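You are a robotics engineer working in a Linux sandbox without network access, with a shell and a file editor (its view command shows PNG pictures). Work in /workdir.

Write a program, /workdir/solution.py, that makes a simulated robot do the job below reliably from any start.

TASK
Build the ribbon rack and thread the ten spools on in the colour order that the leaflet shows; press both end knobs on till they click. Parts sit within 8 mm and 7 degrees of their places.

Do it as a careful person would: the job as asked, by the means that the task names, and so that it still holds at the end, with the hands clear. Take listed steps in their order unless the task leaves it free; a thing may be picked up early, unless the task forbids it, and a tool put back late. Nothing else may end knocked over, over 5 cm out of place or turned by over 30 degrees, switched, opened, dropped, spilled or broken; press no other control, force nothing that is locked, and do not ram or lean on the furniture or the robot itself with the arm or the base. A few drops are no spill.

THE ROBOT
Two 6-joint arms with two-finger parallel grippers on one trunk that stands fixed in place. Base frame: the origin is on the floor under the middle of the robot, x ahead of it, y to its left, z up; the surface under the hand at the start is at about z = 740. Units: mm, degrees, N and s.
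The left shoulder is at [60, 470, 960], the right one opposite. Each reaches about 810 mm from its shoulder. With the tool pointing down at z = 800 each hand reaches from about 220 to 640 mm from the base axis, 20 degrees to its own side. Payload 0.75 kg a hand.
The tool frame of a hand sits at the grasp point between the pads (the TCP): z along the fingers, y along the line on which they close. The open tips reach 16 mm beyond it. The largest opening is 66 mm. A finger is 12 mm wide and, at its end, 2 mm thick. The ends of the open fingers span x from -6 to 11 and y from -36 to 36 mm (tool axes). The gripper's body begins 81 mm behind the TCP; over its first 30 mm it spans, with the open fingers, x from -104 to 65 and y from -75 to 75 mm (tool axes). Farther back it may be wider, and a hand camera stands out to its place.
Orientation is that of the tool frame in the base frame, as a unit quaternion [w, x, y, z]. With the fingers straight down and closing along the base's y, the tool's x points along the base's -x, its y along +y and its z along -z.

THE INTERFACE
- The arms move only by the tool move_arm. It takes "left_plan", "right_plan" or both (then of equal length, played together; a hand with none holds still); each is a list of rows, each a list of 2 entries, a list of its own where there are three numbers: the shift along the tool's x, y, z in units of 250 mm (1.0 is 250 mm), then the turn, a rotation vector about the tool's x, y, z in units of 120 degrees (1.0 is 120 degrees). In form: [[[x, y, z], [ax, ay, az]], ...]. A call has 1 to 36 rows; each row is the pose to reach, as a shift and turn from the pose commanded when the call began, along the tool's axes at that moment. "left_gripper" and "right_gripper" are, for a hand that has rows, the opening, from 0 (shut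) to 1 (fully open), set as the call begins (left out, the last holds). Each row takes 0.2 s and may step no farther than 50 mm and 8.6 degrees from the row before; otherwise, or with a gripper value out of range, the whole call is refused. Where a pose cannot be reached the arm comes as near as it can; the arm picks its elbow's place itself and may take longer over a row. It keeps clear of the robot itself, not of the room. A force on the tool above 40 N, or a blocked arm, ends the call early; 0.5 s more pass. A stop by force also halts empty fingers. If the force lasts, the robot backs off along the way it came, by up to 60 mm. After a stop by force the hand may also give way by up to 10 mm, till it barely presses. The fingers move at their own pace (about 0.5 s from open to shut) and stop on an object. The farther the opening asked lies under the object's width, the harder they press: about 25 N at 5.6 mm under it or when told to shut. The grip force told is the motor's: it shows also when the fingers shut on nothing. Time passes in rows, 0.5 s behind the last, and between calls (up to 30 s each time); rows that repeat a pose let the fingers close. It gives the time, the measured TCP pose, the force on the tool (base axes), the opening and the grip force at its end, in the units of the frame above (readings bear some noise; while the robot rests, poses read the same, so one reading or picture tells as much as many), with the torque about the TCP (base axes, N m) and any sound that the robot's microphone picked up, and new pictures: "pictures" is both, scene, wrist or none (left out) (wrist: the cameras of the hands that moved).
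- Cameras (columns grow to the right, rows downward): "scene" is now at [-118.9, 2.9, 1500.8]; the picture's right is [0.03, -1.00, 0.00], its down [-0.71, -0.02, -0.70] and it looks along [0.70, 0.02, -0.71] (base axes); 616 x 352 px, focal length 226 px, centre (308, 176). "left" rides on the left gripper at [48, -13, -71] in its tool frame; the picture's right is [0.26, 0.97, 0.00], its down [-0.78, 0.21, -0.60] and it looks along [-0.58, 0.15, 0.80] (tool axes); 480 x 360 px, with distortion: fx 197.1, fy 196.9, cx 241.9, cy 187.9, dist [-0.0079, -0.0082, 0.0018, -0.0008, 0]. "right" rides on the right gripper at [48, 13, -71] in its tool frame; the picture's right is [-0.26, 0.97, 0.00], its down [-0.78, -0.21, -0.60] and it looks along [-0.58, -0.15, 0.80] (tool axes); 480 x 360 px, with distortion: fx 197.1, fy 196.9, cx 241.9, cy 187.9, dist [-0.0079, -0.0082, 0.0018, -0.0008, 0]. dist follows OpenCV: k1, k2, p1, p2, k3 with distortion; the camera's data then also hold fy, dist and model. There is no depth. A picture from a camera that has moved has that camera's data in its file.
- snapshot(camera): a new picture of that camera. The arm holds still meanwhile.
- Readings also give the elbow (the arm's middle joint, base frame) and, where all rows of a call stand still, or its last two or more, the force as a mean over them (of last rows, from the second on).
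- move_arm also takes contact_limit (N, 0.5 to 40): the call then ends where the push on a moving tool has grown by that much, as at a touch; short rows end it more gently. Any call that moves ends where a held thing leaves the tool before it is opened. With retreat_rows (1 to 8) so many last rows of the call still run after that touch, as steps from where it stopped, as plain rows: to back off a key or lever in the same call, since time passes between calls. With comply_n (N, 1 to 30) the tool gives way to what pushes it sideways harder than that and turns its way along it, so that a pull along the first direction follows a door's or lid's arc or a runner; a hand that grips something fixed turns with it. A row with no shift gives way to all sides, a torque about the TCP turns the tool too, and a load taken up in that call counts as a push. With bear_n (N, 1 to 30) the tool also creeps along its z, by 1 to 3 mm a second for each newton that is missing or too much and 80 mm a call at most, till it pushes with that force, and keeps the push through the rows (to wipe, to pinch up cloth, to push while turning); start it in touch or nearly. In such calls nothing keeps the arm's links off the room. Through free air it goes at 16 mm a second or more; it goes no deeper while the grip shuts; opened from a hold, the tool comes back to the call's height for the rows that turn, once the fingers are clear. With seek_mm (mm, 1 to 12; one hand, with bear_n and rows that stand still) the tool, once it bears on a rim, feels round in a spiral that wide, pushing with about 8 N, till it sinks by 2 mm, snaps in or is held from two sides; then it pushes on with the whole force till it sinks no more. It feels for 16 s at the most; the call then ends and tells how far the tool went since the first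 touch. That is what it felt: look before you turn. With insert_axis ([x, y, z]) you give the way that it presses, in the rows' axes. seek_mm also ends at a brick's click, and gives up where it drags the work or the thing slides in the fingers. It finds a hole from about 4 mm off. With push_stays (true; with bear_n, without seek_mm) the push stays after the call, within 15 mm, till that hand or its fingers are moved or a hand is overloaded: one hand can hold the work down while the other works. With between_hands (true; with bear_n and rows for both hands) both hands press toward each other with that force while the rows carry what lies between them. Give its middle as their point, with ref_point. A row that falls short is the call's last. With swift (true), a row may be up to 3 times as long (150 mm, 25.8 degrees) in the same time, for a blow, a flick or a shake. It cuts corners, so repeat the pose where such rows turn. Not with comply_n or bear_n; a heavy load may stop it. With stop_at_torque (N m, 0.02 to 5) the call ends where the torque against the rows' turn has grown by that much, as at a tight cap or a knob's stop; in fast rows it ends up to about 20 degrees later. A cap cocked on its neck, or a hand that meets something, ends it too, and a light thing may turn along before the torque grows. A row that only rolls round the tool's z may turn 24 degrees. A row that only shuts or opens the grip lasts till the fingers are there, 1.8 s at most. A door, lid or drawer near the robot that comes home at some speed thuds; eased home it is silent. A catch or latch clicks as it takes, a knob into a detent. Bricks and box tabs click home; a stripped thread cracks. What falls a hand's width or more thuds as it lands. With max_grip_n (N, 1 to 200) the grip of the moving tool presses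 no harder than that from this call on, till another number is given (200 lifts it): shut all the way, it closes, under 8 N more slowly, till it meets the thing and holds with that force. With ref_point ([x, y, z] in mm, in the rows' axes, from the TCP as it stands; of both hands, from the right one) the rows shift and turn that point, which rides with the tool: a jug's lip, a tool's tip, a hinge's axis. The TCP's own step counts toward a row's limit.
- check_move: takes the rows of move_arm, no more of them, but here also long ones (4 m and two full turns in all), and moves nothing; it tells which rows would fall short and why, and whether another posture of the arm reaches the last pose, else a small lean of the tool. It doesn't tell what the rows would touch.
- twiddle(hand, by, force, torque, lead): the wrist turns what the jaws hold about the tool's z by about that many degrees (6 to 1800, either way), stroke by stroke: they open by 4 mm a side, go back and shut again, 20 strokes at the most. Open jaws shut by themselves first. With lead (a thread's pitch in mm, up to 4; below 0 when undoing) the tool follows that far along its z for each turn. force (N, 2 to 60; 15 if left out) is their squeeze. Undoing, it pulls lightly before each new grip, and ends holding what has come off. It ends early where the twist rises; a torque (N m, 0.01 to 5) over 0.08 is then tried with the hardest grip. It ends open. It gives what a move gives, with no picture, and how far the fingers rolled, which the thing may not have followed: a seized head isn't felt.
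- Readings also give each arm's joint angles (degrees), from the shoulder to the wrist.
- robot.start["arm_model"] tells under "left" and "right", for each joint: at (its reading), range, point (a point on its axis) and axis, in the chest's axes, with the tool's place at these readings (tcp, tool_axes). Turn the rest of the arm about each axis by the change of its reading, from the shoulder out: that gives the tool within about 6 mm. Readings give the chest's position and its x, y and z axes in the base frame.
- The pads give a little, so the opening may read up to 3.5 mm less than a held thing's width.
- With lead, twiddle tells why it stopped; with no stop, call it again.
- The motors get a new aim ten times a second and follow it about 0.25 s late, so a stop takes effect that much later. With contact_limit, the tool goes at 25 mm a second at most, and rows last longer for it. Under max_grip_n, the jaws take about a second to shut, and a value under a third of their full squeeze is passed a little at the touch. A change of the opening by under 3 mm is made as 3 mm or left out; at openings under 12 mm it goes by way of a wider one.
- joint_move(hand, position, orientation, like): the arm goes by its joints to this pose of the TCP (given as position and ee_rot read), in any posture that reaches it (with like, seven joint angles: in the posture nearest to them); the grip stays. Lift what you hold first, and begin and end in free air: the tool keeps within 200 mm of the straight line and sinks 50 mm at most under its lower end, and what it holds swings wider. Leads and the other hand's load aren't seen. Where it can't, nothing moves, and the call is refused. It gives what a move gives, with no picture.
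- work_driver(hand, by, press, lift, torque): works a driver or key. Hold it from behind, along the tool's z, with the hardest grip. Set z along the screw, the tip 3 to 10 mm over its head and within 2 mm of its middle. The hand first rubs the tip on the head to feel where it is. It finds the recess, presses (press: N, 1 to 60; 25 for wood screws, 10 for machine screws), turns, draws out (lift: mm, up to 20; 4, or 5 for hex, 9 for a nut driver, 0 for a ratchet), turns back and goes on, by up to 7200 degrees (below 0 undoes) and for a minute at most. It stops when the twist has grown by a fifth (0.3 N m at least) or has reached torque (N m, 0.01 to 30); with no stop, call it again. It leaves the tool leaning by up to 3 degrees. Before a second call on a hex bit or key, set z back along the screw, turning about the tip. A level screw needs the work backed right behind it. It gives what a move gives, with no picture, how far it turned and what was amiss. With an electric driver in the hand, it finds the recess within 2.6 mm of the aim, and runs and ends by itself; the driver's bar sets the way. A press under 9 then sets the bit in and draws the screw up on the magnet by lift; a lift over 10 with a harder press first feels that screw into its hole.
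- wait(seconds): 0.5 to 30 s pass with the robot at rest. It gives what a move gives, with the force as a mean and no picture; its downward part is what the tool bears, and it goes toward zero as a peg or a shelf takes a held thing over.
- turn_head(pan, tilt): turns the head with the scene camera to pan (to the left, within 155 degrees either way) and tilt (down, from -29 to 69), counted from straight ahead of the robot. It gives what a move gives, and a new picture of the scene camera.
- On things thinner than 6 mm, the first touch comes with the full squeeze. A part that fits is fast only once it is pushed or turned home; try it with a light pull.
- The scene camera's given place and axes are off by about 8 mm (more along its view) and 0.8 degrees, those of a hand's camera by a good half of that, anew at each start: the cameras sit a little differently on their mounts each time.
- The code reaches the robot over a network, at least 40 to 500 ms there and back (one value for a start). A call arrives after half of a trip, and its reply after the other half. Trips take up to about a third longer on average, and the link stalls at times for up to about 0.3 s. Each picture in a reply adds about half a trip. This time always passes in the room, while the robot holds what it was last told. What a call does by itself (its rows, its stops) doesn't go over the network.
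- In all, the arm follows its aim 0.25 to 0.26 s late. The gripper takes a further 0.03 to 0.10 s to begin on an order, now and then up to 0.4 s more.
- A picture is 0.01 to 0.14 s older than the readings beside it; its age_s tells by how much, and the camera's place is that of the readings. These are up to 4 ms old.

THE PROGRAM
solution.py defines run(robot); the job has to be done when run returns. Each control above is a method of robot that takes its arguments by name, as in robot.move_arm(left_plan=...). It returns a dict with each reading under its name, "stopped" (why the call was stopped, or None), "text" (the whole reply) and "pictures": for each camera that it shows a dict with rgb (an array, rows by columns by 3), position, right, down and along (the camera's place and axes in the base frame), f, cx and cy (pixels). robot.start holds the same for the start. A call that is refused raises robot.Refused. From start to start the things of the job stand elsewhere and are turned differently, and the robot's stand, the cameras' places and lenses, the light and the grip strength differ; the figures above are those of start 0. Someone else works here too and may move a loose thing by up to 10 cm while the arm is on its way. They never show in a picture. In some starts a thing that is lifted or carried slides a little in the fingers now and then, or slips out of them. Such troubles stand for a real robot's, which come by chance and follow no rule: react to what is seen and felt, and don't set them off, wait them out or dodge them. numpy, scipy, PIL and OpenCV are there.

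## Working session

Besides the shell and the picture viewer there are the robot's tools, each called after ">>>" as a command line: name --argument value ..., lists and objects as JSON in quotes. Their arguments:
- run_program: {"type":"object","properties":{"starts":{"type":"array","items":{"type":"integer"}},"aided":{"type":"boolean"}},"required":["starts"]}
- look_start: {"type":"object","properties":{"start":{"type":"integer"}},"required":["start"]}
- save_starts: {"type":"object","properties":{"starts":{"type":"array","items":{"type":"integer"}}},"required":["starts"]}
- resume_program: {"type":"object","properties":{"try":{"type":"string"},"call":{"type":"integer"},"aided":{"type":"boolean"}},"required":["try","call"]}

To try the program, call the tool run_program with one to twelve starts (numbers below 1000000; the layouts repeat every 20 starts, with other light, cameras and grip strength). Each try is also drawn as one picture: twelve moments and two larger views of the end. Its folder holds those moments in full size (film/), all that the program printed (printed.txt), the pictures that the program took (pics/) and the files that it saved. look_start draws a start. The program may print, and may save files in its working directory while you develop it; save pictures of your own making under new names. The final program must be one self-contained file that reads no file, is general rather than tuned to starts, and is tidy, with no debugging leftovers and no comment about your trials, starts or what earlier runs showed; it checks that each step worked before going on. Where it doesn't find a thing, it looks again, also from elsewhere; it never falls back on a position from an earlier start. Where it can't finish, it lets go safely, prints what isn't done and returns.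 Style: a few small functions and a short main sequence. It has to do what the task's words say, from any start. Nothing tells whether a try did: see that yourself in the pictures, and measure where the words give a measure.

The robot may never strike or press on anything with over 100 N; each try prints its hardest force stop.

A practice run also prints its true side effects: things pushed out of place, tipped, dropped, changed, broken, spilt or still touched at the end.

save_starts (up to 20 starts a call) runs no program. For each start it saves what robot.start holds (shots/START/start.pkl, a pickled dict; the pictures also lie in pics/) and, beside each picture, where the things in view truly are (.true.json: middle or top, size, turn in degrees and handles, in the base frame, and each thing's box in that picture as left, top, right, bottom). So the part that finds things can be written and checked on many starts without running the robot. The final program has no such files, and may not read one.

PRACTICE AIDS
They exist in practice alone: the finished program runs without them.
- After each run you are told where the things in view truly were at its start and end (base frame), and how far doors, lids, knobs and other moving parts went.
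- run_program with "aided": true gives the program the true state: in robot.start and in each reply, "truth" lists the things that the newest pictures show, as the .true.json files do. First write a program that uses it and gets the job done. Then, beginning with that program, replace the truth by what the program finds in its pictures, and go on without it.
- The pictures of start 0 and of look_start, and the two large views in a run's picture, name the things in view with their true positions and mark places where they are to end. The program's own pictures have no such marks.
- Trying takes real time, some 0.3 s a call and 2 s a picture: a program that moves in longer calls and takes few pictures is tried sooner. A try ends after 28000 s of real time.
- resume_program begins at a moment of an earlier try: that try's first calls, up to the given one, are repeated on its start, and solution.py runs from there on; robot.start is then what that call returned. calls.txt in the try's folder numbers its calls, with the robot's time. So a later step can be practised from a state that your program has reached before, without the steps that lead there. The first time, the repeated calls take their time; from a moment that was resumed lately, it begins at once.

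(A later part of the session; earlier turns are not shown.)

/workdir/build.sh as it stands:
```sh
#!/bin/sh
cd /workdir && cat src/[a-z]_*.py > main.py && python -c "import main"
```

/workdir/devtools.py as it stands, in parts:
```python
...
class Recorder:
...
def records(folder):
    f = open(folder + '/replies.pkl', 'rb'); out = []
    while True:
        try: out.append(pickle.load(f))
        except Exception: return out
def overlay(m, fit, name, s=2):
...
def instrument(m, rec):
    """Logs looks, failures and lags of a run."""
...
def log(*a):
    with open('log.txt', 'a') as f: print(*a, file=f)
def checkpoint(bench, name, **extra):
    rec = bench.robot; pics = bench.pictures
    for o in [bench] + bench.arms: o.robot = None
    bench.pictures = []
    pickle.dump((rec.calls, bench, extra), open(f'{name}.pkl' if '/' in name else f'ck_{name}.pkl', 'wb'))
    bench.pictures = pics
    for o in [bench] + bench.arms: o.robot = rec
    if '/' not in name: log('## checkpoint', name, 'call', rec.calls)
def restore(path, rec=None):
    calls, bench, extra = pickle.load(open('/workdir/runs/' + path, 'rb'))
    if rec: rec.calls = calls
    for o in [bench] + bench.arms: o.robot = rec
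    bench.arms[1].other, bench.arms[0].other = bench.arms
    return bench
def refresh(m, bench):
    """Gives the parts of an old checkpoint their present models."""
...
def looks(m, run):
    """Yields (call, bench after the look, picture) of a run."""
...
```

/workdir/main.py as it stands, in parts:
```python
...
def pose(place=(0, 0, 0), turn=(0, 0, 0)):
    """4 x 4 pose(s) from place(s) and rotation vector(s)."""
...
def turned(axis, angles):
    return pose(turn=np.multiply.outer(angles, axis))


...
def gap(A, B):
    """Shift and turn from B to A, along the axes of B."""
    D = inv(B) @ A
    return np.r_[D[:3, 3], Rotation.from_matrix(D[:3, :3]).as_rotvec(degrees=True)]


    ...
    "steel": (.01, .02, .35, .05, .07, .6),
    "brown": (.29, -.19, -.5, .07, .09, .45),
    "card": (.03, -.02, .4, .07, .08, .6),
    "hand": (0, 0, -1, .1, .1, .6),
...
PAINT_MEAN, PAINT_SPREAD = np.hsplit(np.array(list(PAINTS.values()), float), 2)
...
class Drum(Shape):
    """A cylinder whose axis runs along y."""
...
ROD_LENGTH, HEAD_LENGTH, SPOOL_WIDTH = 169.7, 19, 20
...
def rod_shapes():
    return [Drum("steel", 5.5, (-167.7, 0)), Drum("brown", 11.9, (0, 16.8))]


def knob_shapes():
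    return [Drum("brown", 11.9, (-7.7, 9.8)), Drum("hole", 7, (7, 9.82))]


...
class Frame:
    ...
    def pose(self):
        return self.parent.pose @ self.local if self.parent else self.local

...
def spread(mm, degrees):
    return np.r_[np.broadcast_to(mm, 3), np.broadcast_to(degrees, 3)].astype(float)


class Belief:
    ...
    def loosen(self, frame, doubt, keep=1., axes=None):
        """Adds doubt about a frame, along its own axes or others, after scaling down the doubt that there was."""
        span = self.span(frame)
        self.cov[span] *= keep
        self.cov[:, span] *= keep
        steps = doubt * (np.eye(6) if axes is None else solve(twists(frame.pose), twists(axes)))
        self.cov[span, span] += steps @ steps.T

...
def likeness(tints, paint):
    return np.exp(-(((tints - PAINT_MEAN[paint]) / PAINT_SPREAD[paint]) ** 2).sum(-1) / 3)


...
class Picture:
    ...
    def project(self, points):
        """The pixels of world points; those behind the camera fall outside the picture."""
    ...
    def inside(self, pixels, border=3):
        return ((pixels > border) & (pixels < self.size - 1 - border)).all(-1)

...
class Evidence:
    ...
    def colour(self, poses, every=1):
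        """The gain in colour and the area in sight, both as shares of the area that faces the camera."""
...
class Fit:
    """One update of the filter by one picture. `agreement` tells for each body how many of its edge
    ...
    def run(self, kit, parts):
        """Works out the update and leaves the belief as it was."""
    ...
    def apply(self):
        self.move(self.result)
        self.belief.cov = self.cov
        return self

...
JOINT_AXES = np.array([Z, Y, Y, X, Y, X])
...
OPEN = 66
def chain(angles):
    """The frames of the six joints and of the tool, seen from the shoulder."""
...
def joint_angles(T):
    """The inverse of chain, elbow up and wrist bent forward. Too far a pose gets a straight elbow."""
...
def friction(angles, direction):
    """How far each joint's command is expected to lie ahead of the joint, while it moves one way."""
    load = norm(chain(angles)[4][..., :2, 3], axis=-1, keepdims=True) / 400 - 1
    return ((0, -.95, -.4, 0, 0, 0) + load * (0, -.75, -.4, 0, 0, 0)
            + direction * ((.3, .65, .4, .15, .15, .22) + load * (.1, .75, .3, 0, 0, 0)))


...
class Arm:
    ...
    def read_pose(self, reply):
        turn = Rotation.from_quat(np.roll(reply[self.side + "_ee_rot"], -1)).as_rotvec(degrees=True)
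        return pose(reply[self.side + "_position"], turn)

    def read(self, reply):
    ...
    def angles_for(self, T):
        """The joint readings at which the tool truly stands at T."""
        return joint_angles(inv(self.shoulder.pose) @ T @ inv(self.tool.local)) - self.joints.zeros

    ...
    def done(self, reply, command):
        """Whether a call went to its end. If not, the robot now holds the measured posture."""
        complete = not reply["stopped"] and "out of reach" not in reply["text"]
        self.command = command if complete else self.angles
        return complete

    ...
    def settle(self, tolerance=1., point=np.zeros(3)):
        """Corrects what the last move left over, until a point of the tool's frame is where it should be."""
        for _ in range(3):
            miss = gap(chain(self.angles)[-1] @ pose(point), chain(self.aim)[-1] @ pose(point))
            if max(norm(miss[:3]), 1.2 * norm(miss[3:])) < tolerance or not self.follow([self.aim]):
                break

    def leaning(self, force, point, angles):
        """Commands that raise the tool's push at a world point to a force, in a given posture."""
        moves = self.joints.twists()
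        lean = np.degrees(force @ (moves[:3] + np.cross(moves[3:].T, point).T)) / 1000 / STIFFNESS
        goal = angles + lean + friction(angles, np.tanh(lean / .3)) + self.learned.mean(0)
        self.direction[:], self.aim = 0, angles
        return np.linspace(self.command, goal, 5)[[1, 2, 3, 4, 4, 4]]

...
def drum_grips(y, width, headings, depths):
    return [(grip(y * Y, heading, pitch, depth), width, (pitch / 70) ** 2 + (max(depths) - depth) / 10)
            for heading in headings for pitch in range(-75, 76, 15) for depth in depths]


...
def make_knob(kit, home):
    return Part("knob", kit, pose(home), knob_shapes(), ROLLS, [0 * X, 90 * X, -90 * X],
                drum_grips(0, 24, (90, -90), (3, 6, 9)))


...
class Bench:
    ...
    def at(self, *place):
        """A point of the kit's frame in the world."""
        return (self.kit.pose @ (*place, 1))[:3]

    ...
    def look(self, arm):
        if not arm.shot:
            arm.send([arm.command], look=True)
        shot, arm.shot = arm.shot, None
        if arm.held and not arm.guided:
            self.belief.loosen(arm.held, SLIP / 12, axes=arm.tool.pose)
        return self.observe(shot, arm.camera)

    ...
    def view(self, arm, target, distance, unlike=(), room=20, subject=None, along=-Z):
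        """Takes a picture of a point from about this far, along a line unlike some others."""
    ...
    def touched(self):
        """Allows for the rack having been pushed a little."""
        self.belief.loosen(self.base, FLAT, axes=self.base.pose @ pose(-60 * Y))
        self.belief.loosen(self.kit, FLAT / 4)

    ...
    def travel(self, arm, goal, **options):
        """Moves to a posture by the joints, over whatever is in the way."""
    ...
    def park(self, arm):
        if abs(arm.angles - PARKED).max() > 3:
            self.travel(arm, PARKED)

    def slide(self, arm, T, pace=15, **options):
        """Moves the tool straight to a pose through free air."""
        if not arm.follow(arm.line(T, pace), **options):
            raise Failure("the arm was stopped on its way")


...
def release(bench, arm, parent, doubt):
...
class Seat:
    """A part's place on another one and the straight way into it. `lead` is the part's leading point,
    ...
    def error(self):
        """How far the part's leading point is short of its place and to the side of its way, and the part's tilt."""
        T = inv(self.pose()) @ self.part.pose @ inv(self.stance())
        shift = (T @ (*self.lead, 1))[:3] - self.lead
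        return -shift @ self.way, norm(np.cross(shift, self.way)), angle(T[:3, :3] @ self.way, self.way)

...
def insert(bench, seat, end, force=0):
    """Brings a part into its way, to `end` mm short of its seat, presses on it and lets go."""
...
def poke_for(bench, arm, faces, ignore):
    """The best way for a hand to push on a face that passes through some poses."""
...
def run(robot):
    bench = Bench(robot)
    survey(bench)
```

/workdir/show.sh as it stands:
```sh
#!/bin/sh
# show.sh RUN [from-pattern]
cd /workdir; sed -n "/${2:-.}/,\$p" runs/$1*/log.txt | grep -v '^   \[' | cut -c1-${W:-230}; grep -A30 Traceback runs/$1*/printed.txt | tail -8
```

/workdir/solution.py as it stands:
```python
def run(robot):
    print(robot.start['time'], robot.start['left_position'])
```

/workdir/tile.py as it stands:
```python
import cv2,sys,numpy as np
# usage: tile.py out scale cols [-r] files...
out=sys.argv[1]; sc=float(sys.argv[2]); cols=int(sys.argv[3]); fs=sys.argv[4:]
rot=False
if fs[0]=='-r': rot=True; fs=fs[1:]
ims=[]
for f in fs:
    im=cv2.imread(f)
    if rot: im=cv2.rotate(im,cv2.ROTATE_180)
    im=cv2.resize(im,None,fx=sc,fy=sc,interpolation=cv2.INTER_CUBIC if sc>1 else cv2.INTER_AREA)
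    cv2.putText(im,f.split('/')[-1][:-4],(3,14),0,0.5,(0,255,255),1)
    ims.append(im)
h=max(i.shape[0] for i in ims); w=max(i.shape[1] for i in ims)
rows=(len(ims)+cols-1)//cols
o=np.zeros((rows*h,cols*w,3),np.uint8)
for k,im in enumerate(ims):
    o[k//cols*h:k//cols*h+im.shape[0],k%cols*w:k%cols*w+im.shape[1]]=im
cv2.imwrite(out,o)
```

```bash
cd /workdir && python - <<'EOF'
import re
def sub(f, a, b):
    s = open(f).read(); assert s.count(a) == 1, (f, a, s.count(a)); open(f, 'w').write(s.replace(a, b))
open('ed.py','w').write('''def sub(f, a, b):
    import glob
    f = glob.glob('/workdir/src/' + f + '_*.py')[0] if len(f) == 1 else f
    s = open(f).read(); assert s.count(a) == 1, (f, a, s.count(a)); open(f, 'w').write(s.replace(a, b))
''')
from ed import sub
sub('a', '''    "brown": (.29, -.19, -.5, .07, .09, .45),
''', '''    "brown": (.28, -.16, -.5, .07, .09, .45),
    "bore": (.28, -.1, -2.1, .15, .15, .6),
''')
sub('a', '''    return [Drum("steel", 5.5, (-167.7, 0)), Drum("brown", 11.9, (0, 16.8))]''',
 '''    return [Drum("steel", 5.5, (-167.7, 0)), Drum("brown", 11.9, (0, 16.8)), Drum("brown", 9.6, (16.8, 19))]''')
sub('a', '''    return [Drum("brown", 11.9, (-7.7, 9.8)), Drum("hole", 7, (7, 9.82))]''',
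 '''    return [Drum("brown", 11.9, (-7.9, 9.8)), Drum("brown", 9.6, (-10.3, -7.9)), Drum("bore", 7, (7, 9.82))]''')
sub('c', '''    return np.exp(-(((tints - PAINT_MEAN[paint]) / PAINT_SPREAD[paint]) ** 2).sum(-1) / 3)''',
'''    """How well tints suit a paint, from 0 to 1. Darkness counts less, since it may be shade."""
    off = (tints - PAINT_MEAN[paint]) / PAINT_SPREAD[paint]
    off[..., 2] *= np.where(off[..., 2] < 0, .6, 1)
    return np.exp(-(off ** 2).sum(-1) / 3)''')
sub('e', '''                drum_grips(0, 24, (90, -90), (3, 6, 9)))''', '''                drum_grips(0, 24, (90, -90), (3, 6, 9)) + drum_grips(-3, 24, (90, -90), (3, 6)))''')
EOF
./build.sh; cat > t30.py <<'EOF'
from devtools import *
import main as m
from main import *
ims = []
for call, bench, p in looks(m, '026'):
    refresh(m, bench)
    for k in bench.knobs:
        u = p.project(k.pose[None, :3, 3])[0]; d = norm(k.pose[:3, 3] - p.pose[:3, 3])
        if p.inside(u, 30) and d < 220 and len(ims) < 8:
            bench.belief.loosen(k, spread(1, 2))
            fit = Fit(bench.belief, p).run(bench.kit, [q for q in bench.parts if q.shapes]).apply()
            overlay(m, fit, 'view/tmp.jpg', 6); im = cv2.rotate(cv2.imread('view/tmp.jpg'), cv2.ROTATE_180)
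            x, y = (u * 6).astype(int); im = im[y - 150:y + 150, x - 150:x + 150]; ims.append(im); print(call, d, fit.agreement[k], fit.colour.get(k), gap(k.local, np.eye(4)))
while len(ims) % 4: ims.append(ims[0] * 0)
cv2.imwrite('view/a.jpg', np.vstack([np.hstack(ims[k:k + 4]) for k in range(0, len(ims), 4)]))
EOF
python t30.py; cat runs/024_start0/solution.py | head -40; tail -5 runs/024_start0/calls.txt | cut -c1-200; grep '##' runs/024_start0/log.txt
```

```text
264 184.3110880507152 (30, np.float64(0.7666666666666667)) 0.7494903724917511 [-150.09  109.3    11.83   -0.18    0.      0.53]
264 182.06071289204866 (29, np.float64(0.896551724137931)) 0.7166978376422154 [-150.46  172.82   11.87   -0.72   -0.      1.39]
265 149.69693823532327 (42, np.float64(0.6190476190476191)) 0.5194195373543212 [-150.44  108.97   11.69   -2.9     0.      2.07]
265 138.71240205887239 (32, np.float64(0.71875)) 0.7412637145954962 [-150.25  172.5    11.97   -0.25   -0.     -0.08]
269 169.3070351013736 (49, np.float64(0.673469387755102)) 0.6292561325657535 [-150.36  109.02   11.73   -2.39   -0.      0.21]
269 155.27242775791666 (32, np.float64(0.65625)) 0.7732369204270625 [-150.44  172.4    11.81    0.54   -0.02   -0.28]
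import sys; sys.path.insert(0, '/workdir')
from devtools import *
import main as m
from main import *
def run(robot):
    rec = Recorder(robot); instrument(m, rec)
    bench = restore('022_start0/ck_done1.pkl', rec)
    seat = m.fit_rod(bench, bench.rods[1], -43); log('DONE', seat.error()); checkpoint(bench, 'rods')
    for k, pair in enumerate(COLOUR_ORDER[:2]):
        for rod, colour in zip(bench.rods, pair[::-1]):
            seat = m.fit_spool(bench, rod, bench.spools[colour], k); log('DONE', seat.error()); checkpoint(bench, colour)
100 259.1 s move_arm
101 260.7 s move_arm
102 262.9 s move_arm
103 264.3 s move_arm
104 265.9 s move_arm
## checkpoint rods call 104
```

View /workdir/view/a.jpg

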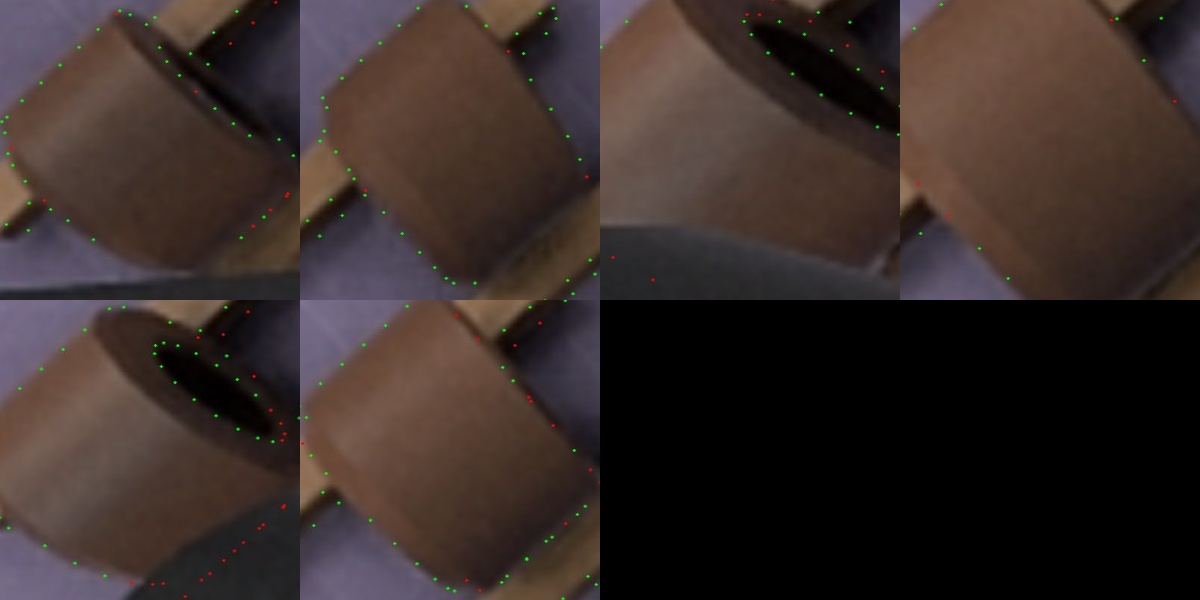

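```bash
cd /workdir && python tile.py view/a.jpg 0.7 2 runs/026_start0/ov/265.jpg runs/026_start0/ov/269.jpg; W=200 ./show.sh 026 'pick black' | head -20
```

```text
== pick black spool
  choose 0.7s left tool z [-0.01 -0.5  -0.87] x [ 0.01  0.87 -0.5 ] at [0.  1.5 2.6]
[233] left camera 0.2s kit:585/0.97/0.79 black:148/0.85/0.54
[234] left camera 0.2s kit:279/0.93/0.72 black:142/0.83/0.41
[239] left camera 0.3s kit:431/0.94/0.78 black:114/0.80/0.50
[240] left camera 1.2s kit:40/1.00/0.83 black:49/0.80/0.31? purple:34/0.50/0.19! grey:20/0.25/0.06!
[241] left camera 1.3s kit:56/0.86/0.84 black:41/0.71/0.26? purple:30/0.63/0.16! grey:28/0.21/0.06!
  advance to 13: at [14.93  1.12  0.39] base [-0.01  0.1  -0.08] F [ 13.8 -12.9  -3.9]
[242] left camera 1.0s kit:26/0.62/0.82 black:32/0.59/0.31? purple:17/0.00/0.04! grey:19/0.16/0.09! pink:31/0.29/0.04!
  advance to -10: at [-9.05  1.77  0.3 ] base [-0.04 -0.22 -0.05] F [ 13.  -11.9  -3.8]
  feed 19: left -0.1 in 2 calls
[247] left camera 2.9s kit:337/0.95/0.77 black:31/0.71/0.43 purple:54/0.56/0.16! grey:57/0.32/0.12! pink:40/0.68/0.13!
DONE [-17.8   3.3   0.3]
TIPS [array([  41.13, -146.03,   65.86]), array([ -42.63, -148.18,   67.02])]
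## checkpoint black call 247
== pick teal spool
  choose 0.8s right tool z [ 0.    0.26 -0.97] x [-0.01 -0.97 -0.26] at [-0.   -0.78  2.9 ]
[249] right camera 0.4s kit:914/0.90/0.82 orange:15/0.60/0.12! teal:152/0.89/0.70 grey:26/0.08/0.06! pink:22/0.09/0.05!
[250] right camera 0.4s kit:647/0.91/0.83 purple:18/0.11/0.30! teal:146/0.97/0.68 grey:25/0.12/0.03! pink:22/0.23/0.10!
[254] right camera 0.6s kit:683/0.94/0.85 teal:122/0.93/0.65 pink:16/0.25/0.04!
```

View /workdir/view/a.jpg

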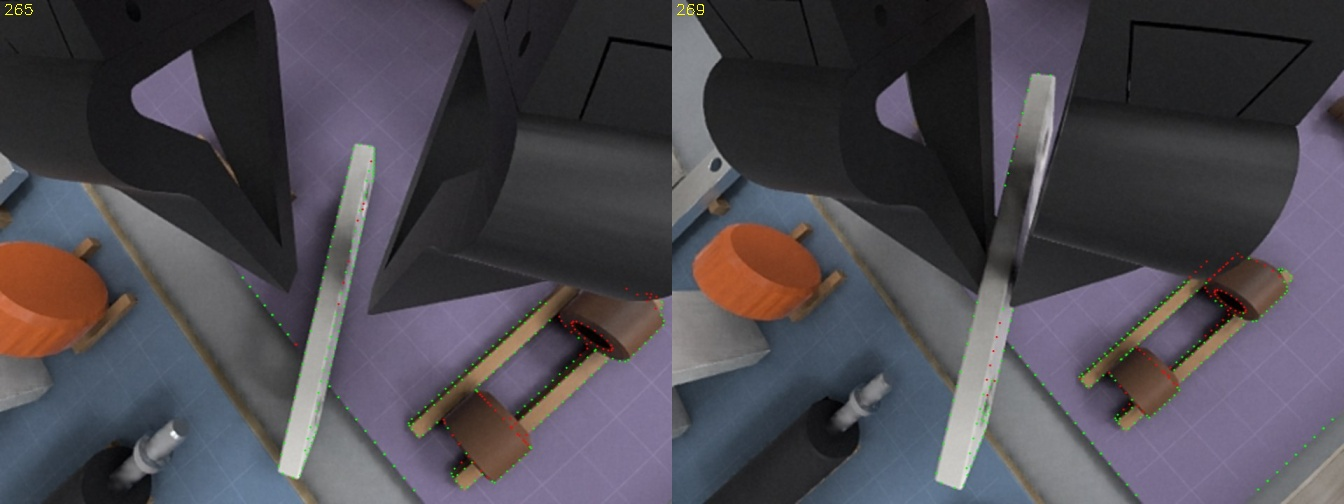

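```bash
cd /workdir && cat > solution.py <<'EOF'
import sys; sys.path.insert(0, '/workdir')
from devtools import *
import main as m
from main import *
def run(robot):
    rec = Recorder(robot); instrument(m, rec)
    bench = refresh(m, restore('024_start0/ck_rods.pkl', rec))
    left, right = bench.arms
    def tips(): log('TIPS', [(rod.local @ (0, -ROD_LENGTH, 0, 1))[:3] for rod in bench.rods], 'knob', knob.local[:3, 3])
    rod, knob = bench.rods[1], bench.knobs[0]
    seat = Seat(knob, rod, (-ROD_LENGTH + 19.7 - 9.8) * Y, Y, 9.8, 19.7, 3.5)
    arm = m.insert(bench, seat, 4); log('IN', seat.error())
    m.release(bench, arm, rod, spread(1, 3)); log('DONE', seat.error()); tips()
    checkpoint(bench, 'knob')
    bench.view(left, bench.at(-43, -140, 72), 150, along=(0, 0, -1)); tips(); log(seat.error())
    bench.view(left, bench.at(-43, 20, 72), 150, along=(0, -.5, -1)); tips()
    checkpoint(bench, 'seen')
EOF
```

```text
(no output)
```

>>> resume_program --try "024_start0" --call 104

```text
start 0: the program ran to its end; ended at 313 s after 16 calls; force stops 0; side effects: none; picture: runs/029_start0/film.png
truly, at the start (base frame, mm): white upright middle [480.0, 251.0, 797.0], turned -90.0 degrees; headed rod middle [342.0, 104.0, 767.0], turned 0.0 degrees; blue ribbon spool middle [471.0, -105.0, 772.0], turned 0.0 degrees; purple ribbon spool middle [388.0, -161.0, 772.0], turned 0.0 degrees; pink ribbon spool middle [554.0, -105.0, 772.0], turned 0.0 degrees; grey ribbon spool middle [388.0, -49.0, 772.0], turned 0.0 degrees; black ribbon spool middle [305.0, -105.0, 772.0], turned 0.0 degrees; headed rod middle [286.0, 104.0, 767.0], turned 0.0 degrees; red ribbon spool middle [554.0, -161.0, 772.0], turned 0.0 degrees; orange ribbon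 spool middle [305.0, -49.0, 772.0], turned 0.0 degrees; yellow ribbon spool middle [471.0, -161.0, 772.0], turned 0.0 degrees; green ribbon spool middle [305.0, -161.0, 772.0], turned 0.0 degrees; teal ribbon spool middle [388.0, -105.0, 772.0], turned 0.0 degrees; white tie bar middle [400.0, 340.0, 765.0], turned 35.0 degrees; brown end knob middle [325.0, 330.0, 761.0], turned 0.0 degrees; brown end knob middle [325.0, 267.0, 761.0], turned 0.0 degrees
truly, at the end (base frame, mm): white upright middle [475.0, 157.0, 804.0], turned 90.0 degrees; headed rod middle [518.0, 104.0, 824.0], turned 175.0 degrees; blue ribbon spool middle [471.0, -106.0, 773.0], turned 0.0 degrees; purple ribbon spool middle [388.0, -162.0, 773.0], turned 0.0 degrees; pink ribbon spool middle [554.0, -106.0, 773.0], turned 0.0 degrees; grey ribbon spool middle [388.0, -50.0, 773.0], turned 0.0 degrees; black ribbon spool middle [305.0, -106.0, 773.0], turned 0.0 degrees; headed rod middle [431.0, 105.0, 824.0], turned 1.0 degrees; red ribbon spool middle [554.0, -162.0, 773.0], turned 0.0 degrees; orange ribbon spool middle [305.0, -50.0, 773.0], turned 0.0 degrees; yellow ribbon spool middle [471.0, -162.0, 773.0], turned 0.0 degrees; green ribbon spool middle [305.0, -162.0, 773.0], turned 0.0 degrees; teal ribbon spool middle [388.0, -106.0, 773.0], turned 0.0 degrees; white tie bar middle [400.0, 340.0, 765.0], turned 35.0 degrees; brown end knob middle [325.0, 330.0, 761.0], turned 0.0 degrees; brown end knob middle [430.0, 13.0, 823.0], turned 0.0 degrees
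```

```bash
cd /workdir && cat runs/029_start0/log.txt | cut -c1-220; ls runs/029_start0/ov; python tile.py view/a.jpg 0.5 3 $(ls runs/029_start0/ov/* | tail -6)
```

```text
== pick knob
  choose 1.4s left tool z [-0. -0. -1.] x [ 0.  1. -0.] at [-0. -3. 10.]
   [105] l n16 miss [ 1.1 -0.9  1.2] q [-37.  11. 120.  -2.  50.  56.] F [ 7.1 -3.7 -4.6] open 65.7
[105] left camera 0.4s kit:642/0.83/0.87 knob:44/0.75/0.75 green:39/0.92/0.18! purple:38/0.84/0.18!
   [106] l n4 miss [-0.3 -1.   1.4] q [-37.  18. 122.  -1.  41.  56.] F [ 2.2 -0.4  3.4] open 43.7
[106] left camera 0.3s kit:504/0.76/0.87 knob:54/0.56/0.75
   [107] l n3 miss [-0.5 -0.  -0.5] q [-37.  21. 123.  -2.  37.  56.] F [-0.2 -1.7  3. ] open 43.7
   [108] l n1 miss [-0.3  0.2 -0.2] q [-36.  22. 123.  -2.  36.  56.] F [ 0.  -1.   3.7] open 43.7
   [110] l n5 miss [-0.2  0.3 -0.1] q [-36.  15. 122.  -2.  45.  57.] F [ 0.1 -0.8 -5.4] open 22.4
[110] left camera 0.5s kit:364/0.76/0.88 knob:38/0.74/0.58 purple:17/0.88/0.24!
   [111] l n28 miss [-2.9 -1.9 -0.7] q [-61.  54.  52.  29.  64.  20.] F [-3.6  7.2  2.8] open 22.4
[111] left camera 0.7s kit:116/0.90/0.85 knob:37/0.65/0.51
   [112] l n3 miss [ 1.   1.8 -1.5] q [-60.  53.  55.  29.  64.  21.] F [  8.3 -16.3  -3. ] open 22.4
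[112] left camera 1.4s kit:123/0.85/0.87 knob:41/0.66/0.51
  advance to 13: at [11.24  2.26  0.23] base [-0.09 -0.43  0.01] F [  8.3 -16.3  -3. ]
   [113] l n2 miss [-0.4  0.  -1.2] q [-60.  52.  57.  29.  63.  20.] F [  7.7 -15.9  -3.5] open 22.4
[113] left camera 0.7s kit:135/0.84/0.85 knob:40/0.70/0.55
  advance to 7: at [7.03 1.05 0.13] base [-0.09 -0.4   0.  ] F [  7.7 -15.9  -3.5]
   [114] l n9 miss [-0.6 -0.  -1.4] q [-59.  48.  63.  29.  60.  19.] F [  7.9 -13.7  -3. ] open 22.4
[114] left camera 0.3s kit:129/0.84/0.87 knob:23/0.70/0.45
  advance to -10: at [-9.69  1.02  0.01] base [-0.52 -0.1   0.03] F [  7.9 -13.7  -3. ]
   [115] l n2 miss [-1.1 -2.2 -0.7] q [-59.  47.  66.  30.  58.  19.] F [  7.9 -14.9  -2.7] open 22.4
  feed 6: left 2.3 in 1 calls
IN (np.float64(6.232148221920781), np.float64(5.6797396820610963e-14), np.float64(0.0))
   [118] l n5 miss [-1.9 -0.1 -0.6] q [-62.  39.  69.  29.  64.  19.] F [  7.4 -12.1  -2. ] open 37.6
[118] left camera 0.3s kit:251/0.79/0.85 knob:43/0.86/0.69
DONE (np.float64(6.132689207242617), np.float64(1.6257479481671415), np.float64(0.46872645569953425))
TIPS [array([  42.94, -147.44,   66.75]), array([ -43.61, -148.75,   67.19])] knob [  -0.9  -165.93   -1.44]
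## checkpoint knob call 118
   [119] l n13 miss [ 0.4  0.8 -2. ] q [-62.  48.  53.  29.  79.  94.] F [-7.3 13.1  0.5] open 37.6
[119] left camera 0.3s kit:370/0.94/0.83 knob:40/0.95/0.77
TIPS [array([  43.81, -147.55,   66.43]), array([ -44.41, -148.6 ,   68.02])] knob [  -0.58 -165.56   -1.62]
(np.float64(5.7652088489446385), np.float64(1.5420589604792299), np.float64(1.0159445081370304))
   [120] l n10 miss [ 0.8 -1.   1.9] q [-45.  34.  65.  15.  95.  56.] F [10.1 -9.6  0. ] open 37.6
[120] left camera 0.4s kit:395/0.89/0.87 knob:43/0.93/0.46
TIPS [array([  43.89, -147.31,   66.59]), array([ -44.28, -148.3 ,   68.14])] knob [  -0.61 -165.74   -1.6 ]
## checkpoint seen call 120
105.jpg
106.jpg
110.jpg
111.jpg
112.jpg
113.jpg
114.jpg
118.jpg
119.jpg
120.jpg
```

View /workdir/view/a.jpg

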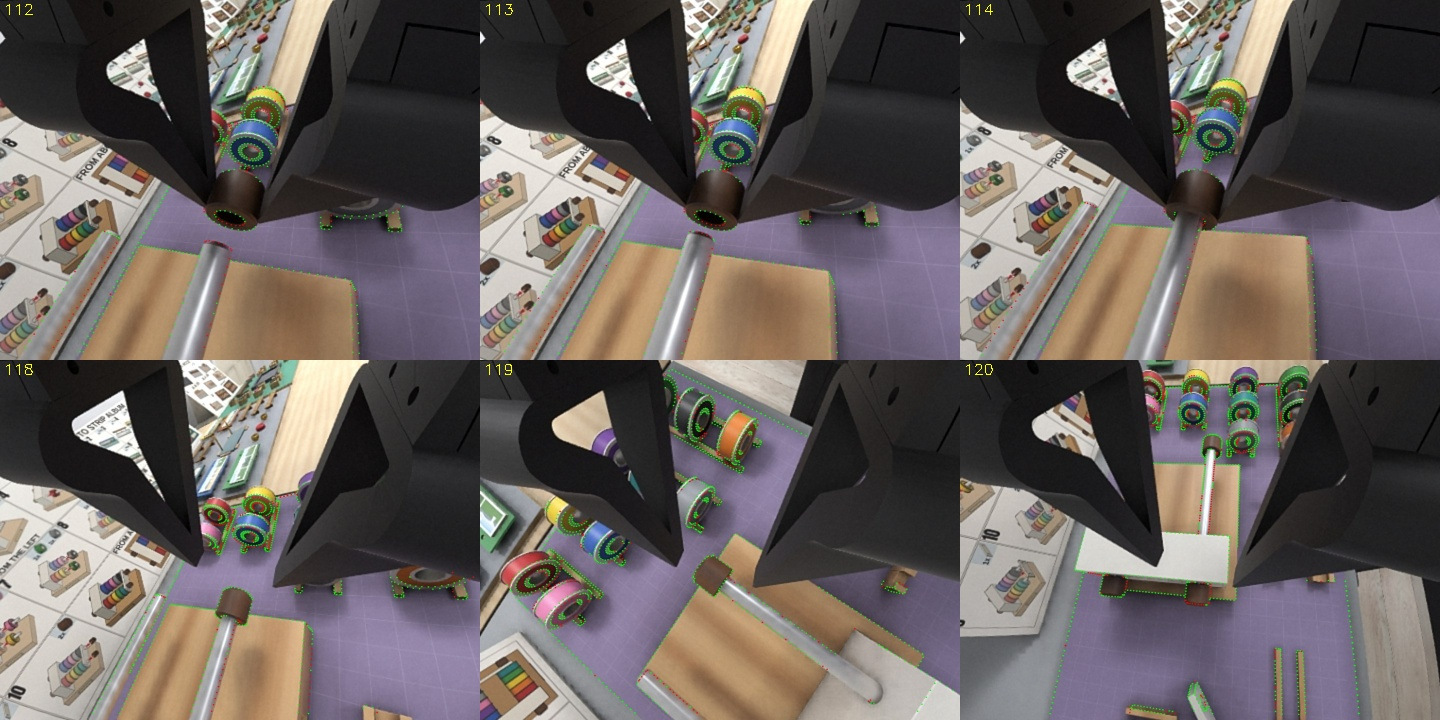

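```bash
cd /workdir && cat > solution.py <<'EOF'
import sys; sys.path.insert(0, '/workdir')
from devtools import *
import main as m
from main import *
def run(robot):
    rec = Recorder(robot); instrument(m, rec)
    bench = refresh(m, restore('029_start0/ck_seen.pkl', rec))
    left, right = bench.arms
    def tips(): log('TIPS', [(rod.local @ (0, -ROD_LENGTH, 0, 1))[:3] for rod in bench.rods], 'knob', knob.local[:3, 3])
    rod, knob = bench.rods[1], bench.knobs[0]
    faces = {left: lambda: rod.pose @ pose(HEAD_LENGTH * Y), right: lambda: rod.pose @ pose(knob.local[:3, 3] - 10.4 * Y) @ turned(Z, 180)}
    P = {}
    for arm, face in faces.items():
        P[arm], c = poke_for(bench, arm, [face() @ pose(15 * Y), face()], [rod, knob]); log(arm.side, c, (face() @ P[arm])[:3, 2], (face() @ P[arm])[:3, 1])
        bench.travel(arm, arm.angles_for(face() @ pose(15 * Y) @ P[arm]), opening=0, look=True); bench.look(arm)
        bench.slide(arm, face() @ pose(4 * Y) @ P[arm], 4, look=True); bench.look(arm)
    for arm, face in faces.items():
        bench.slide(arm, face() @ pose(1 * Y) @ P[arm], 2); arm.settle(1, (inv(P[arm]))[:3, 3])
    checkpoint(bench, 'ready')
    hold = {arm: arm.angles_for(face() @ P[arm]) for arm, face in faces.items()}
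    points = {arm: face()[:3, 3] for arm, face in faces.items()}
    way = rod.pose[:3, 1]
    for force in (3, 6, 9, 12, 16, 20, 24, 28, 32):
        rows, ends = {}, {}
        for arm, sign in ((left, -1), (right, 1)):
            commands = arm.leaning(sign * force * way, points[arm], hold[arm]); rows |= arm.rows(commands); ends[arm] = commands[-1]
        reply = left.call('move_arm', **rows, pictures='wrist')
        ok = [arm.done(reply, ends[arm]) for arm in bench.arms]
        log(force, ok, [k for k in reply if k not in robot.start], *[(gap(arm.tool.pose @ inv(P[arm]), faces[arm]())[:3], arm.force) for arm in bench.arms])
        if 'click' in reply['text'] or not all(ok): log(reply['text']); break
    for force in (force / 2, 0):
        rows = {}
        for arm, sign in ((left, -1), (right, 1)):
            commands = arm.leaning(sign * force * way, points[arm], arm.angles); rows |= arm.rows(commands); ends[arm] = commands[-1]
        reply = left.call('move_arm', **rows); ok = [arm.done(reply, ends[arm]) for arm in bench.arms]
        log(force, ok, *[(gap(arm.tool.pose @ inv(P[arm]), faces[arm]())[:3], arm.force) for arm in bench.arms])
    bench.touched(); bench.belief.loosen(knob, spread((1, 3, 1), 1)); bench.belief.loosen(rod, spread((0, 1, 0), 0))
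    for arm, face in faces.items():
        bench.slide(arm, pose(30 * Z) @ face() @ pose(30 * Y) @ P[arm], 8, opening=OPEN, look=True); bench.look(arm); tips()
    bench.park(right)
    bench.view(left, bench.at(-43, -140, 72), 150, along=(0, 0, -1)); tips()
    checkpoint(bench, 'seen')
EOF
```

```text
(no output)
```

>>> resume_program --try "029_start0" --call 120

```text
start 0: the program ran to its end; ended at 383 s after 28 calls; force stops 0; side effects: none; picture: runs/030_start0/film.png
truly, at the start (base frame, mm): white upright middle [480.0, 251.0, 797.0], turned -90.0 degrees; headed rod middle [342.0, 104.0, 767.0], turned 0.0 degrees; blue ribbon spool middle [471.0, -105.0, 772.0], turned 0.0 degrees; purple ribbon spool middle [388.0, -161.0, 772.0], turned 0.0 degrees; pink ribbon spool middle [554.0, -105.0, 772.0], turned 0.0 degrees; grey ribbon spool middle [388.0, -49.0, 772.0], turned 0.0 degrees; black ribbon spool middle [305.0, -105.0, 772.0], turned 0.0 degrees; headed rod middle [286.0, 104.0, 767.0], turned 0.0 degrees; red ribbon spool middle [554.0, -161.0, 772.0], turned 0.0 degrees; orange ribbon spool middle [305.0, -49.0, 772.0], turned 0.0 degrees; yellow ribbon spool middle [471.0, -161.0, 772.0], turned 0.0 degrees; green ribbon spool middle [305.0, -161.0, 772.0], turned 0.0 degrees; teal ribbon spool middle [388.0, -105.0, 772.0], turned 0.0 degrees; white tie bar middle [400.0, 340.0, 765.0], turned 35.0 degrees; brown end knob middle [325.0, 330.0, 761.0], turned 0.0 degrees; brown end knob middle [325.0, 267.0, 761.0], turned 0.0 degrees
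truly, at the end (base frame, mm): white upright middle [474.0, 156.0, 804.0], turned 91.0 degrees; headed rod middle [518.0, 104.0, 824.0], turned 176.0 degrees; blue ribbon spool middle [471.0, -106.0, 773.0], turned 0.0 degrees; purple ribbon spool middle [388.0, -162.0, 773.0], turned 0.0 degrees; pink ribbon spool middle [554.0, -106.0, 773.0], turned 0.0 degrees; grey ribbon spool middle [388.0, -50.0, 773.0], turned 0.0 degrees; black ribbon spool middle [305.0, -106.0, 773.0], turned 0.0 degrees; headed rod middle [431.0, 102.0, 824.0], turned 2.0 degrees; red ribbon spool middle [554.0, -162.0, 773.0], turned 0.0 degrees; orange ribbon spool middle [305.0, -50.0, 773.0], turned 0.0 degrees; yellow ribbon spool middle [471.0, -162.0, 773.0], turned 0.0 degrees; green ribbon spool middle [305.0, -162.0, 773.0], turned 0.0 degrees; teal ribbon spool middle [388.0, -106.0, 773.0], turned 0.0 degrees; white tie bar middle [400.0, 340.0, 765.0], turned 35.0 degrees; brown end knob middle [325.0, 330.0, 761.0], turned 0.0 degrees; brown end knob middle [433.0, 11.0, 823.0], turned 1.0 degrees
```

```bash
cd /workdir && cat runs/030_start0/log.txt | cut -c1-260; ls runs/030_start0/ov
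```

```text
left 0.7959552484428583 [-0.01 -0.7  -0.71] [-1.    0.02 -0.  ]
   [122] l n28 miss [-1.8  0.7 -0.3] q [-14.  27. 111. -65.  51. -54.] F [ 0.8 -0.3  2.6] open 0.0
[122] left camera 0.2s kit:299/0.77/0.83
   [123] l n3 miss [-0.6  1.1 -0.2] q [-16.  28. 110. -65.  51. -55.] F [-5.8  4.   3.4] open 0.0
[123] left camera 0.2s kit:282/0.77/0.84
right 0.7369500201698523 [ 0.01  0.71 -0.7 ] [0.01 0.7  0.71]
   [124] r n24 miss [0.3 0.4 0.3] q [39. 39. 88. 63. 36. -5.] F [-6.8 -6.7  3.1] open 0.0
[124] right camera 0.5s kit:71/0.80/0.87
   [125] r n3 miss [ 1.5 -0.  -1.2] q [40. 40. 86. 62. 36. -2.] F [-7.4 -7.5  2.7] open 0.0
[125] right camera 0.2s kit:52/0.67/0.81
   [126] l n2 miss [ 0.8  1.8 -0.9] q [-16.  29. 109. -65.  51. -55.] F [-5.7  3.4  3.5] open 0.0
   [127] l n1 miss [1.6 0.9 1. ] q [-16.  28. 110. -66.  51. -54.] F [ 9.  -1.2 -5.3] open 0.0
   [128] l n1 miss [-0.3  1.3 -1.3] q [-16.  28. 110. -66.  50. -54.] F [-0.2  1.3  3. ] open 0.0
   [129] l n1 miss [-1.7  0.8 -2. ] q [-16.  28. 110. -65.  51. -55.] F [-7.5  2.7  1.9] open 0.0
   [130] r n2 miss [ 1.3  0.3 -0.3] q [41. 41. 85. 62. 36. -2.] F [-7.9 -8.3  1.6] open 0.0
   [131] r n1 miss [ 0.8  0.4 -0.7] q [41. 41. 85. 62. 36. -1.] F [ 7.7  5.9 -4.3] open 0.0
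   [132] r n1 miss [-0.7 -0.7 -2.4] q [41. 41. 85. 62. 36. -1.] F [ 8.6  6.8 -5.8] open 0.0
   [133] r n1 miss [-0.7 -0.6 -2. ] q [41. 41. 85. 62. 36. -1.] F [ 6.5  5.5 -5. ] open 0.0
## checkpoint ready call 133
3 [True, True] ['left_mean force', 'right_mean force', "right joints allow a turn about the tool's z of"] (array([-1.28,  1.41, -1.89]), array([-1.8,  4.4, -1.3])) (array([ 1.38,  0.79, -1.11]), array([ 0.3, -2.5, -0.5]))
6 [True, True] ['left_mean force', 'right_mean force', "right joints allow a turn about the tool's z of"] (array([-0.54,  1.28, -0.65]), array([-2.3,  4.7, -2.3])) (array([-0.08,  0.58,  0.03]), array([-2.5, -5.2,  0.5]))
9 [True, True] ['left_mean force', 'right_mean force', "right joints allow a turn about the tool's z of"] (array([0.57, 1.25, 0.26]), array([-3.3,  5.8, -1. ])) (array([-1.44,  0.88,  0.48]), array([-0.3, -5.6, -1. ]))
12 [True, True] ['left_mean force', 'right_mean force', "right joints allow a turn about the tool's z of"] (array([2.76, 1.6 , 1.92]), array([-2.3,  7.1, -2.2])) (array([-2.18,  0.36,  2.16]), array([ 1.5, -5.9, -2.5]))
16 [True, True] ['left_mean force', 'right_mean force', "right joints allow a turn about the tool's z of"] (array([2.4 , 1.57, 2.74]), array([-1.4,  8.7, -3.5])) (array([-3.34,  0.27,  3.  ]), array([ 0.8, -8.3, -3.9]))
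20 [True, True] ['left_mean force', 'right_mean force', "right joints allow a turn about the tool's z of"] (array([3.22, 1.75, 3.44]), array([-3.3, 10.1, -2.1])) (array([-3.64, -0.24,  4.5 ]), array([-1. , -8.7, -2.8]))
24 [True, True] ['left_mean force', 'right_mean force', "right joints allow a turn about the tool's z of"] (array([3.23, 1.17, 5.62]), array([-3.5, 10.2, -1.4])) (array([-4.89, -0.39,  5.9 ]), array([  0.7, -10.9,  -3.6]))
  [141] move_arm {'pictures': 'wrist'} None :: heard: snap
28 [True, True] ['left_mean force', 'right_mean force', "right joints allow a turn about the tool's z of", 'heard'] (array([5.46, 0.35, 7.18]), array([ 3.8, 10.9, -2.1])) (array([ 15.78, -23.39,  15.57]), array([-0.2,  0.6, -4.2]))
32 [True, True] ['left_mean force', 'right_mean force', "right joints allow a turn about the tool's z of"] (array([ 4.59, -4.38, 11.31]), array([-0.2,  9.9, -2.8])) (array([ 15.02, -24.91,  19.56]), array([ 1.8,  2.1, -4.9]))
16.0 [True, True] (array([  5.21, -10.09,  17.51]), array([ 3.5,  3.1, -3.1])) (array([ 22.74, -36.62,  28.11]), array([-1.5, -1.6, -4.7]))
0 [True, True] (array([  5.53, -10.08,  17.31]), array([-2.,  1., -1.])) (array([ 22.96, -36.61,  28.22]), array([ 1.2,  1.8, -1.8]))
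   [145] l n6 miss [-0.3  0.2  1.8] q [-12.  23. 111. -61.  55. -58.] F [ 7.3 -2.5 -4.5] open 65.7
[145] left camera 0.2s kit:601/0.86/0.86
TIPS [array([  43.84, -147.25,   66.66]), array([ -44.28, -147.93,   68.12])] knob [  -0.44 -165.87   -1.68]
   [146] r n9 miss [ 0.2 -0.5 -1.1] q [37. 35. 90. 60. 40. -2.] F [ 8.4  7.  -5.1] open 65.7
[146] right camera 0.4s kit:154/0.92/0.85
TIPS [array([  43.89, -147.25,   66.65]), array([ -44.18, -147.9 ,   68.11])] knob [   1.18 -165.47   -1.2 ]
   [147] r n22 miss [-2.   0.5  0.2] q [  0. -15. 105.  -0.  85.  -0.] F [6.9 1.  3.5] open 65.7
   [148] l n17 miss [-1.6 -0.8 -2.7] q [ -39.   39.   70.  -32.   61. -103.] F [-8.5  7.3  0.5] open 65.7
[148] left camera 0.2s kit:410/0.89/0.82
TIPS [array([  43.93, -147.24,   66.66]), array([ -43.92, -147.95,   67.83])] knob [   0.76 -165.68   -0.63]
## checkpoint seen call 148
122.jpg
123.jpg
124.jpg
125.jpg
145.jpg
146.jpg
148.jpg
```

```bash
cd /workdir && cat > t31.py <<'EOF'
from devtools import *
import main as m
from main import *
R = records('runs/030_start0'); bench = restore('030_start0/ck_ready.pkl')
for arm in bench.arms:
    cmd = arm.command; print(arm.side, 'q', arm.angles, 'learned', arm.learned.mean(0))
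    for k in range(14, 23):
        name, kw, r = R[k]
        row = kw[arm.side + '_plan'][-1]; T = chain(cmd)[-1] @ pose(np.array(row[0]) * 250, np.array(row[1]) * 120); cmd = joint_angles(T)
        q = joint_angles(inv(arm.origin) @ arm.read_pose(r)); fr = chain(q)
        F = np.array(r[arm.side + '_mean force']); Tq = np.array(r[arm.side + '_wrist_torque'])
        tau = np.array([-(fr[j][:3, :3] @ JOINT_AXES[j]) @ (Tq + np.cross((fr[-1][:3, 3] - fr[j][:3, 3]) / 1000, F)) for j in range(6)])
        print(k + 120, 'lag', cmd - q - friction(q, 0), 'tau', tau, 'dq', q - arm.angles, 'F', F, 'T', Tq)
print(R[21][2]['text'])
EOF
python t31.py
```

```text
left q [-16.28  28.43 109.6  -65.2   50.59 -54.85] learned [-0.02 -0.04 -0.02 -0.02  0.04  0.02]
134 lag [-0.49 -0.17 -0.29 -0.83  0.37  0.33] tau [-0.87 -1.43 -1.68 -0.73  0.16 -0.02] dq [ 0.01  0.    0.02 -0.15  0.04 -0.14] F [-2.28  3.7  -2.57] T [-0.01 -0.09  0.06]
135 lag [-0.87 -0.16 -0.4  -0.88  0.5   0.33] tau [-1.36 -1.32 -1.78 -0.89  0.19 -0.04] dq [ 0.08 -0.08 -0.01 -0.37  0.13 -0.14] F [-2.33  5.19 -2.11] T [ 0.03 -0.06  0.  ]
136 lag [-1.21 -0.3  -0.21 -1.26  0.42  0.54] tau [-1.76 -1.34 -2.28 -1.17  0.14 -0.06] dq [ 0.18  0.   -0.32 -0.24  0.43 -0.35] F [-3.58  7.07 -1.7 ] T [ 0.1  -0.09  0.01]
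137 lag [-1.69 -0.33 -0.29 -0.84  0.55  0.22] tau [-2.58 -1.36 -1.32 -0.85  0.87  0.03] dq [ 0.42 -0.04 -0.34 -0.91  0.49 -0.05] F [-0.33  6.56 -2.72] T [ 0.12 -0.12  0.17]
138 lag [-2.06 -0.38 -0.36 -1.2   0.49  0.2 ] tau [-2.96 -1.27 -1.73 -1.11  0.51 -0.06] dq [ 0.49 -0.06 -0.4  -0.88  0.81 -0.06] F [-1.22  8.84 -1.98] T [-0.05 -0.01 -0.08]
139 lag [-2.46 -0.5  -0.27 -1.62  0.52  0.4 ] tau [-3.16 -1.79 -2.77 -1.54  0.59 -0.03] dq [ 0.59 -0.01 -0.61 -0.8   1.03 -0.27] F [-3.66 10.43 -2.61] T [ 0.17 -0.16  0.13]
140 lag [-2.89 -0.44 -0.49 -1.32  0.42  0.3 ] tau [-3.81 -1.73 -2.44 -1.6   0.92 -0.02] dq [ 0.71 -0.15 -0.48 -1.45  1.38 -0.19] F [-2.24 11.3  -2.63] T [ 0.3  -0.11  0.09]
141 lag [-3.19 -0.45 -0.48 -1.1   0.9   0.19] tau [-4.79 -1.56 -0.93 -1.13  1.44  0.01] dq [ 0.71 -0.2  -0.58 -2.    1.19 -0.09] F [ 3.04 10.85 -3.24] T [ 0.08  0.13 -0.14]
142 lag [-3.09 -0.36 -0.25 -1.08  0.61  0.18] tau [-4.22 -1.77 -1.99 -1.52  1.2  -0.14] dq [ 0.3  -0.36 -0.89 -2.38  1.76 -0.16] F [-0.62 11.4  -3.44] T [ 0.17 -0.21  0.03]
right q [40.6  40.58 85.45 61.73 36.42 -1.34] learned [-0.   -0.09 -0.05  0.1   0.05  0.02]
134 lag [ 0.43 -0.31 -0.55  0.44 -0.12 -0.11] tau [ 0.92 -0.64 -0.61  0.32  0.05  0.06] dq [ 0.08 -0.05 -0.02  0.16  0.05  0.11] F [ 0.65 -2.03 -0.81] T [-0.06  0.04  0.13]
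135 lag [ 0.83 -0.48 -0.76  0.36  0.01  0.28] tau [ 1.07 -0.86 -1.78  0.57 -0.36  0.04] dq [-0.01 -0.08 -0.07  0.51 -0.05 -0.27] F [-2.08 -5.59 -0.29] T [-0.05  0.01  0.06]
136 lag [ 1.13 -0.66 -0.78  1.    0.07 -0.13] tau [ 1.65 -1.25 -1.66  0.75 -0.12  0.13] dq [-0.08 -0.08 -0.26  0.12 -0.07  0.16] F [-0.21 -5.26 -1.13] T [-0.18  0.04  0.22]
137 lag [ 1.4  -0.71 -0.99  0.7   0.15  0.27] tau [ 2.19 -2.52 -2.52  0.92  0.09  0.04] dq [-0.13 -0.19 -0.21  0.67 -0.14 -0.22] F [-0.16 -6.16 -3.27] T [-0.17  0.    0.05]
138 lag [ 1.7  -0.86 -0.95  1.49  0.25 -0.27] tau [ 2.45 -3.08 -3.25  1.19 -0.09  0.12] dq [-0.14 -0.21 -0.44  0.2  -0.17  0.34] F [-0.86 -7.96 -3.91] T [-0.16 -0.02  0.15]
139 lag [ 2.06 -0.94 -1.15  1.3   0.14 -0.04] tau [ 3.13 -2.7  -3.08  1.14  0.15  0.03] dq [-0.2  -0.27 -0.43  0.73 -0.06  0.15] F [-0.39 -8.8  -3.18] T [-0.22 -0.03  0.  ]
140 lag [ 2.41 -1.   -1.18  1.7   0.21 -0.19] tau [ 3.43 -3.75 -4.23  1.59 -0.23  0.21] dq [-0.27 -0.33 -0.57  0.67 -0.06  0.33] F [ -1.14 -11.34  -4.52] T [-0.16  0.03  0.33]
141 lag [-0.08 -0.83 -0.84 -0.18  0.17  0.26] tau [ 0.24 -2.59 -1.37  0.33  0.25 -0.06] dq [ 2.51 -0.6  -1.09  2.91 -0.01 -0.06] F [ 0.63  0.46 -4.5 ] T [-0.04 -0.01 -0.1 ]
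142 lag [ 0.23 -0.84 -0.56  0.27  0.07 -0.4 ] tau [ 0.3  -2.58 -1.    0.28  0.41 -0.03] dq [ 2.48 -0.72 -1.62  2.54  0.43  0.  ] F [ 1.68  1.6  -4.74] T [-0.04 -0.01 -0.06]
time: 360.9
left_position: [442.4, 213.4, 843.6]
left_ee_rot: [-0.288, -0.633, 0.655, -0.294]
left_contact_force: [3.8, 10.9, -2.1]
left_mean force: [3.04, 10.85, -3.24]
left_wrist_torque: [0.08, 0.13, -0.14]
left_opening: 0.0
left_finger_force: 20.0
left_joint angles: [15.5, 28.3, 0.0, 108.9, 67.3, 51.9, 54.8]
left_elbow: [248.0, 417.9, 1195.9]
right_position: [417.6, 11.6, 849.5]
right_ee_rot: [-0.005, 0.028, 0.912, 0.41]
right_contact_force: [-0.2, 0.6, -4.2]
right_mean force: [0.63, 0.46, -4.5]
right_wrist_torque: [-0.04, -0.01, -0.1]
right_opening: 0.0
right_finger_force: 19.1
right_joint angles: [43.1, 40.0, 0.0, 84.4, 64.7, 36.5, -1.6]
right_elbow: [234.0, -307.2, 1152.1]
left joints allow a turn about the tool's z of: [230.0, -120.0]
right joints allow a turn about the tool's z of: [170.0, -170.0]
chest position: [-0.0, 0.3, 959.8]
chest axes: [[1.0, 0.0, 0.0], [0.0, 1.0, -0.0003], [0.0, 0.0003, 1.0]]
head pan, tilt: [0.0, 54.9]
heard: snap
```

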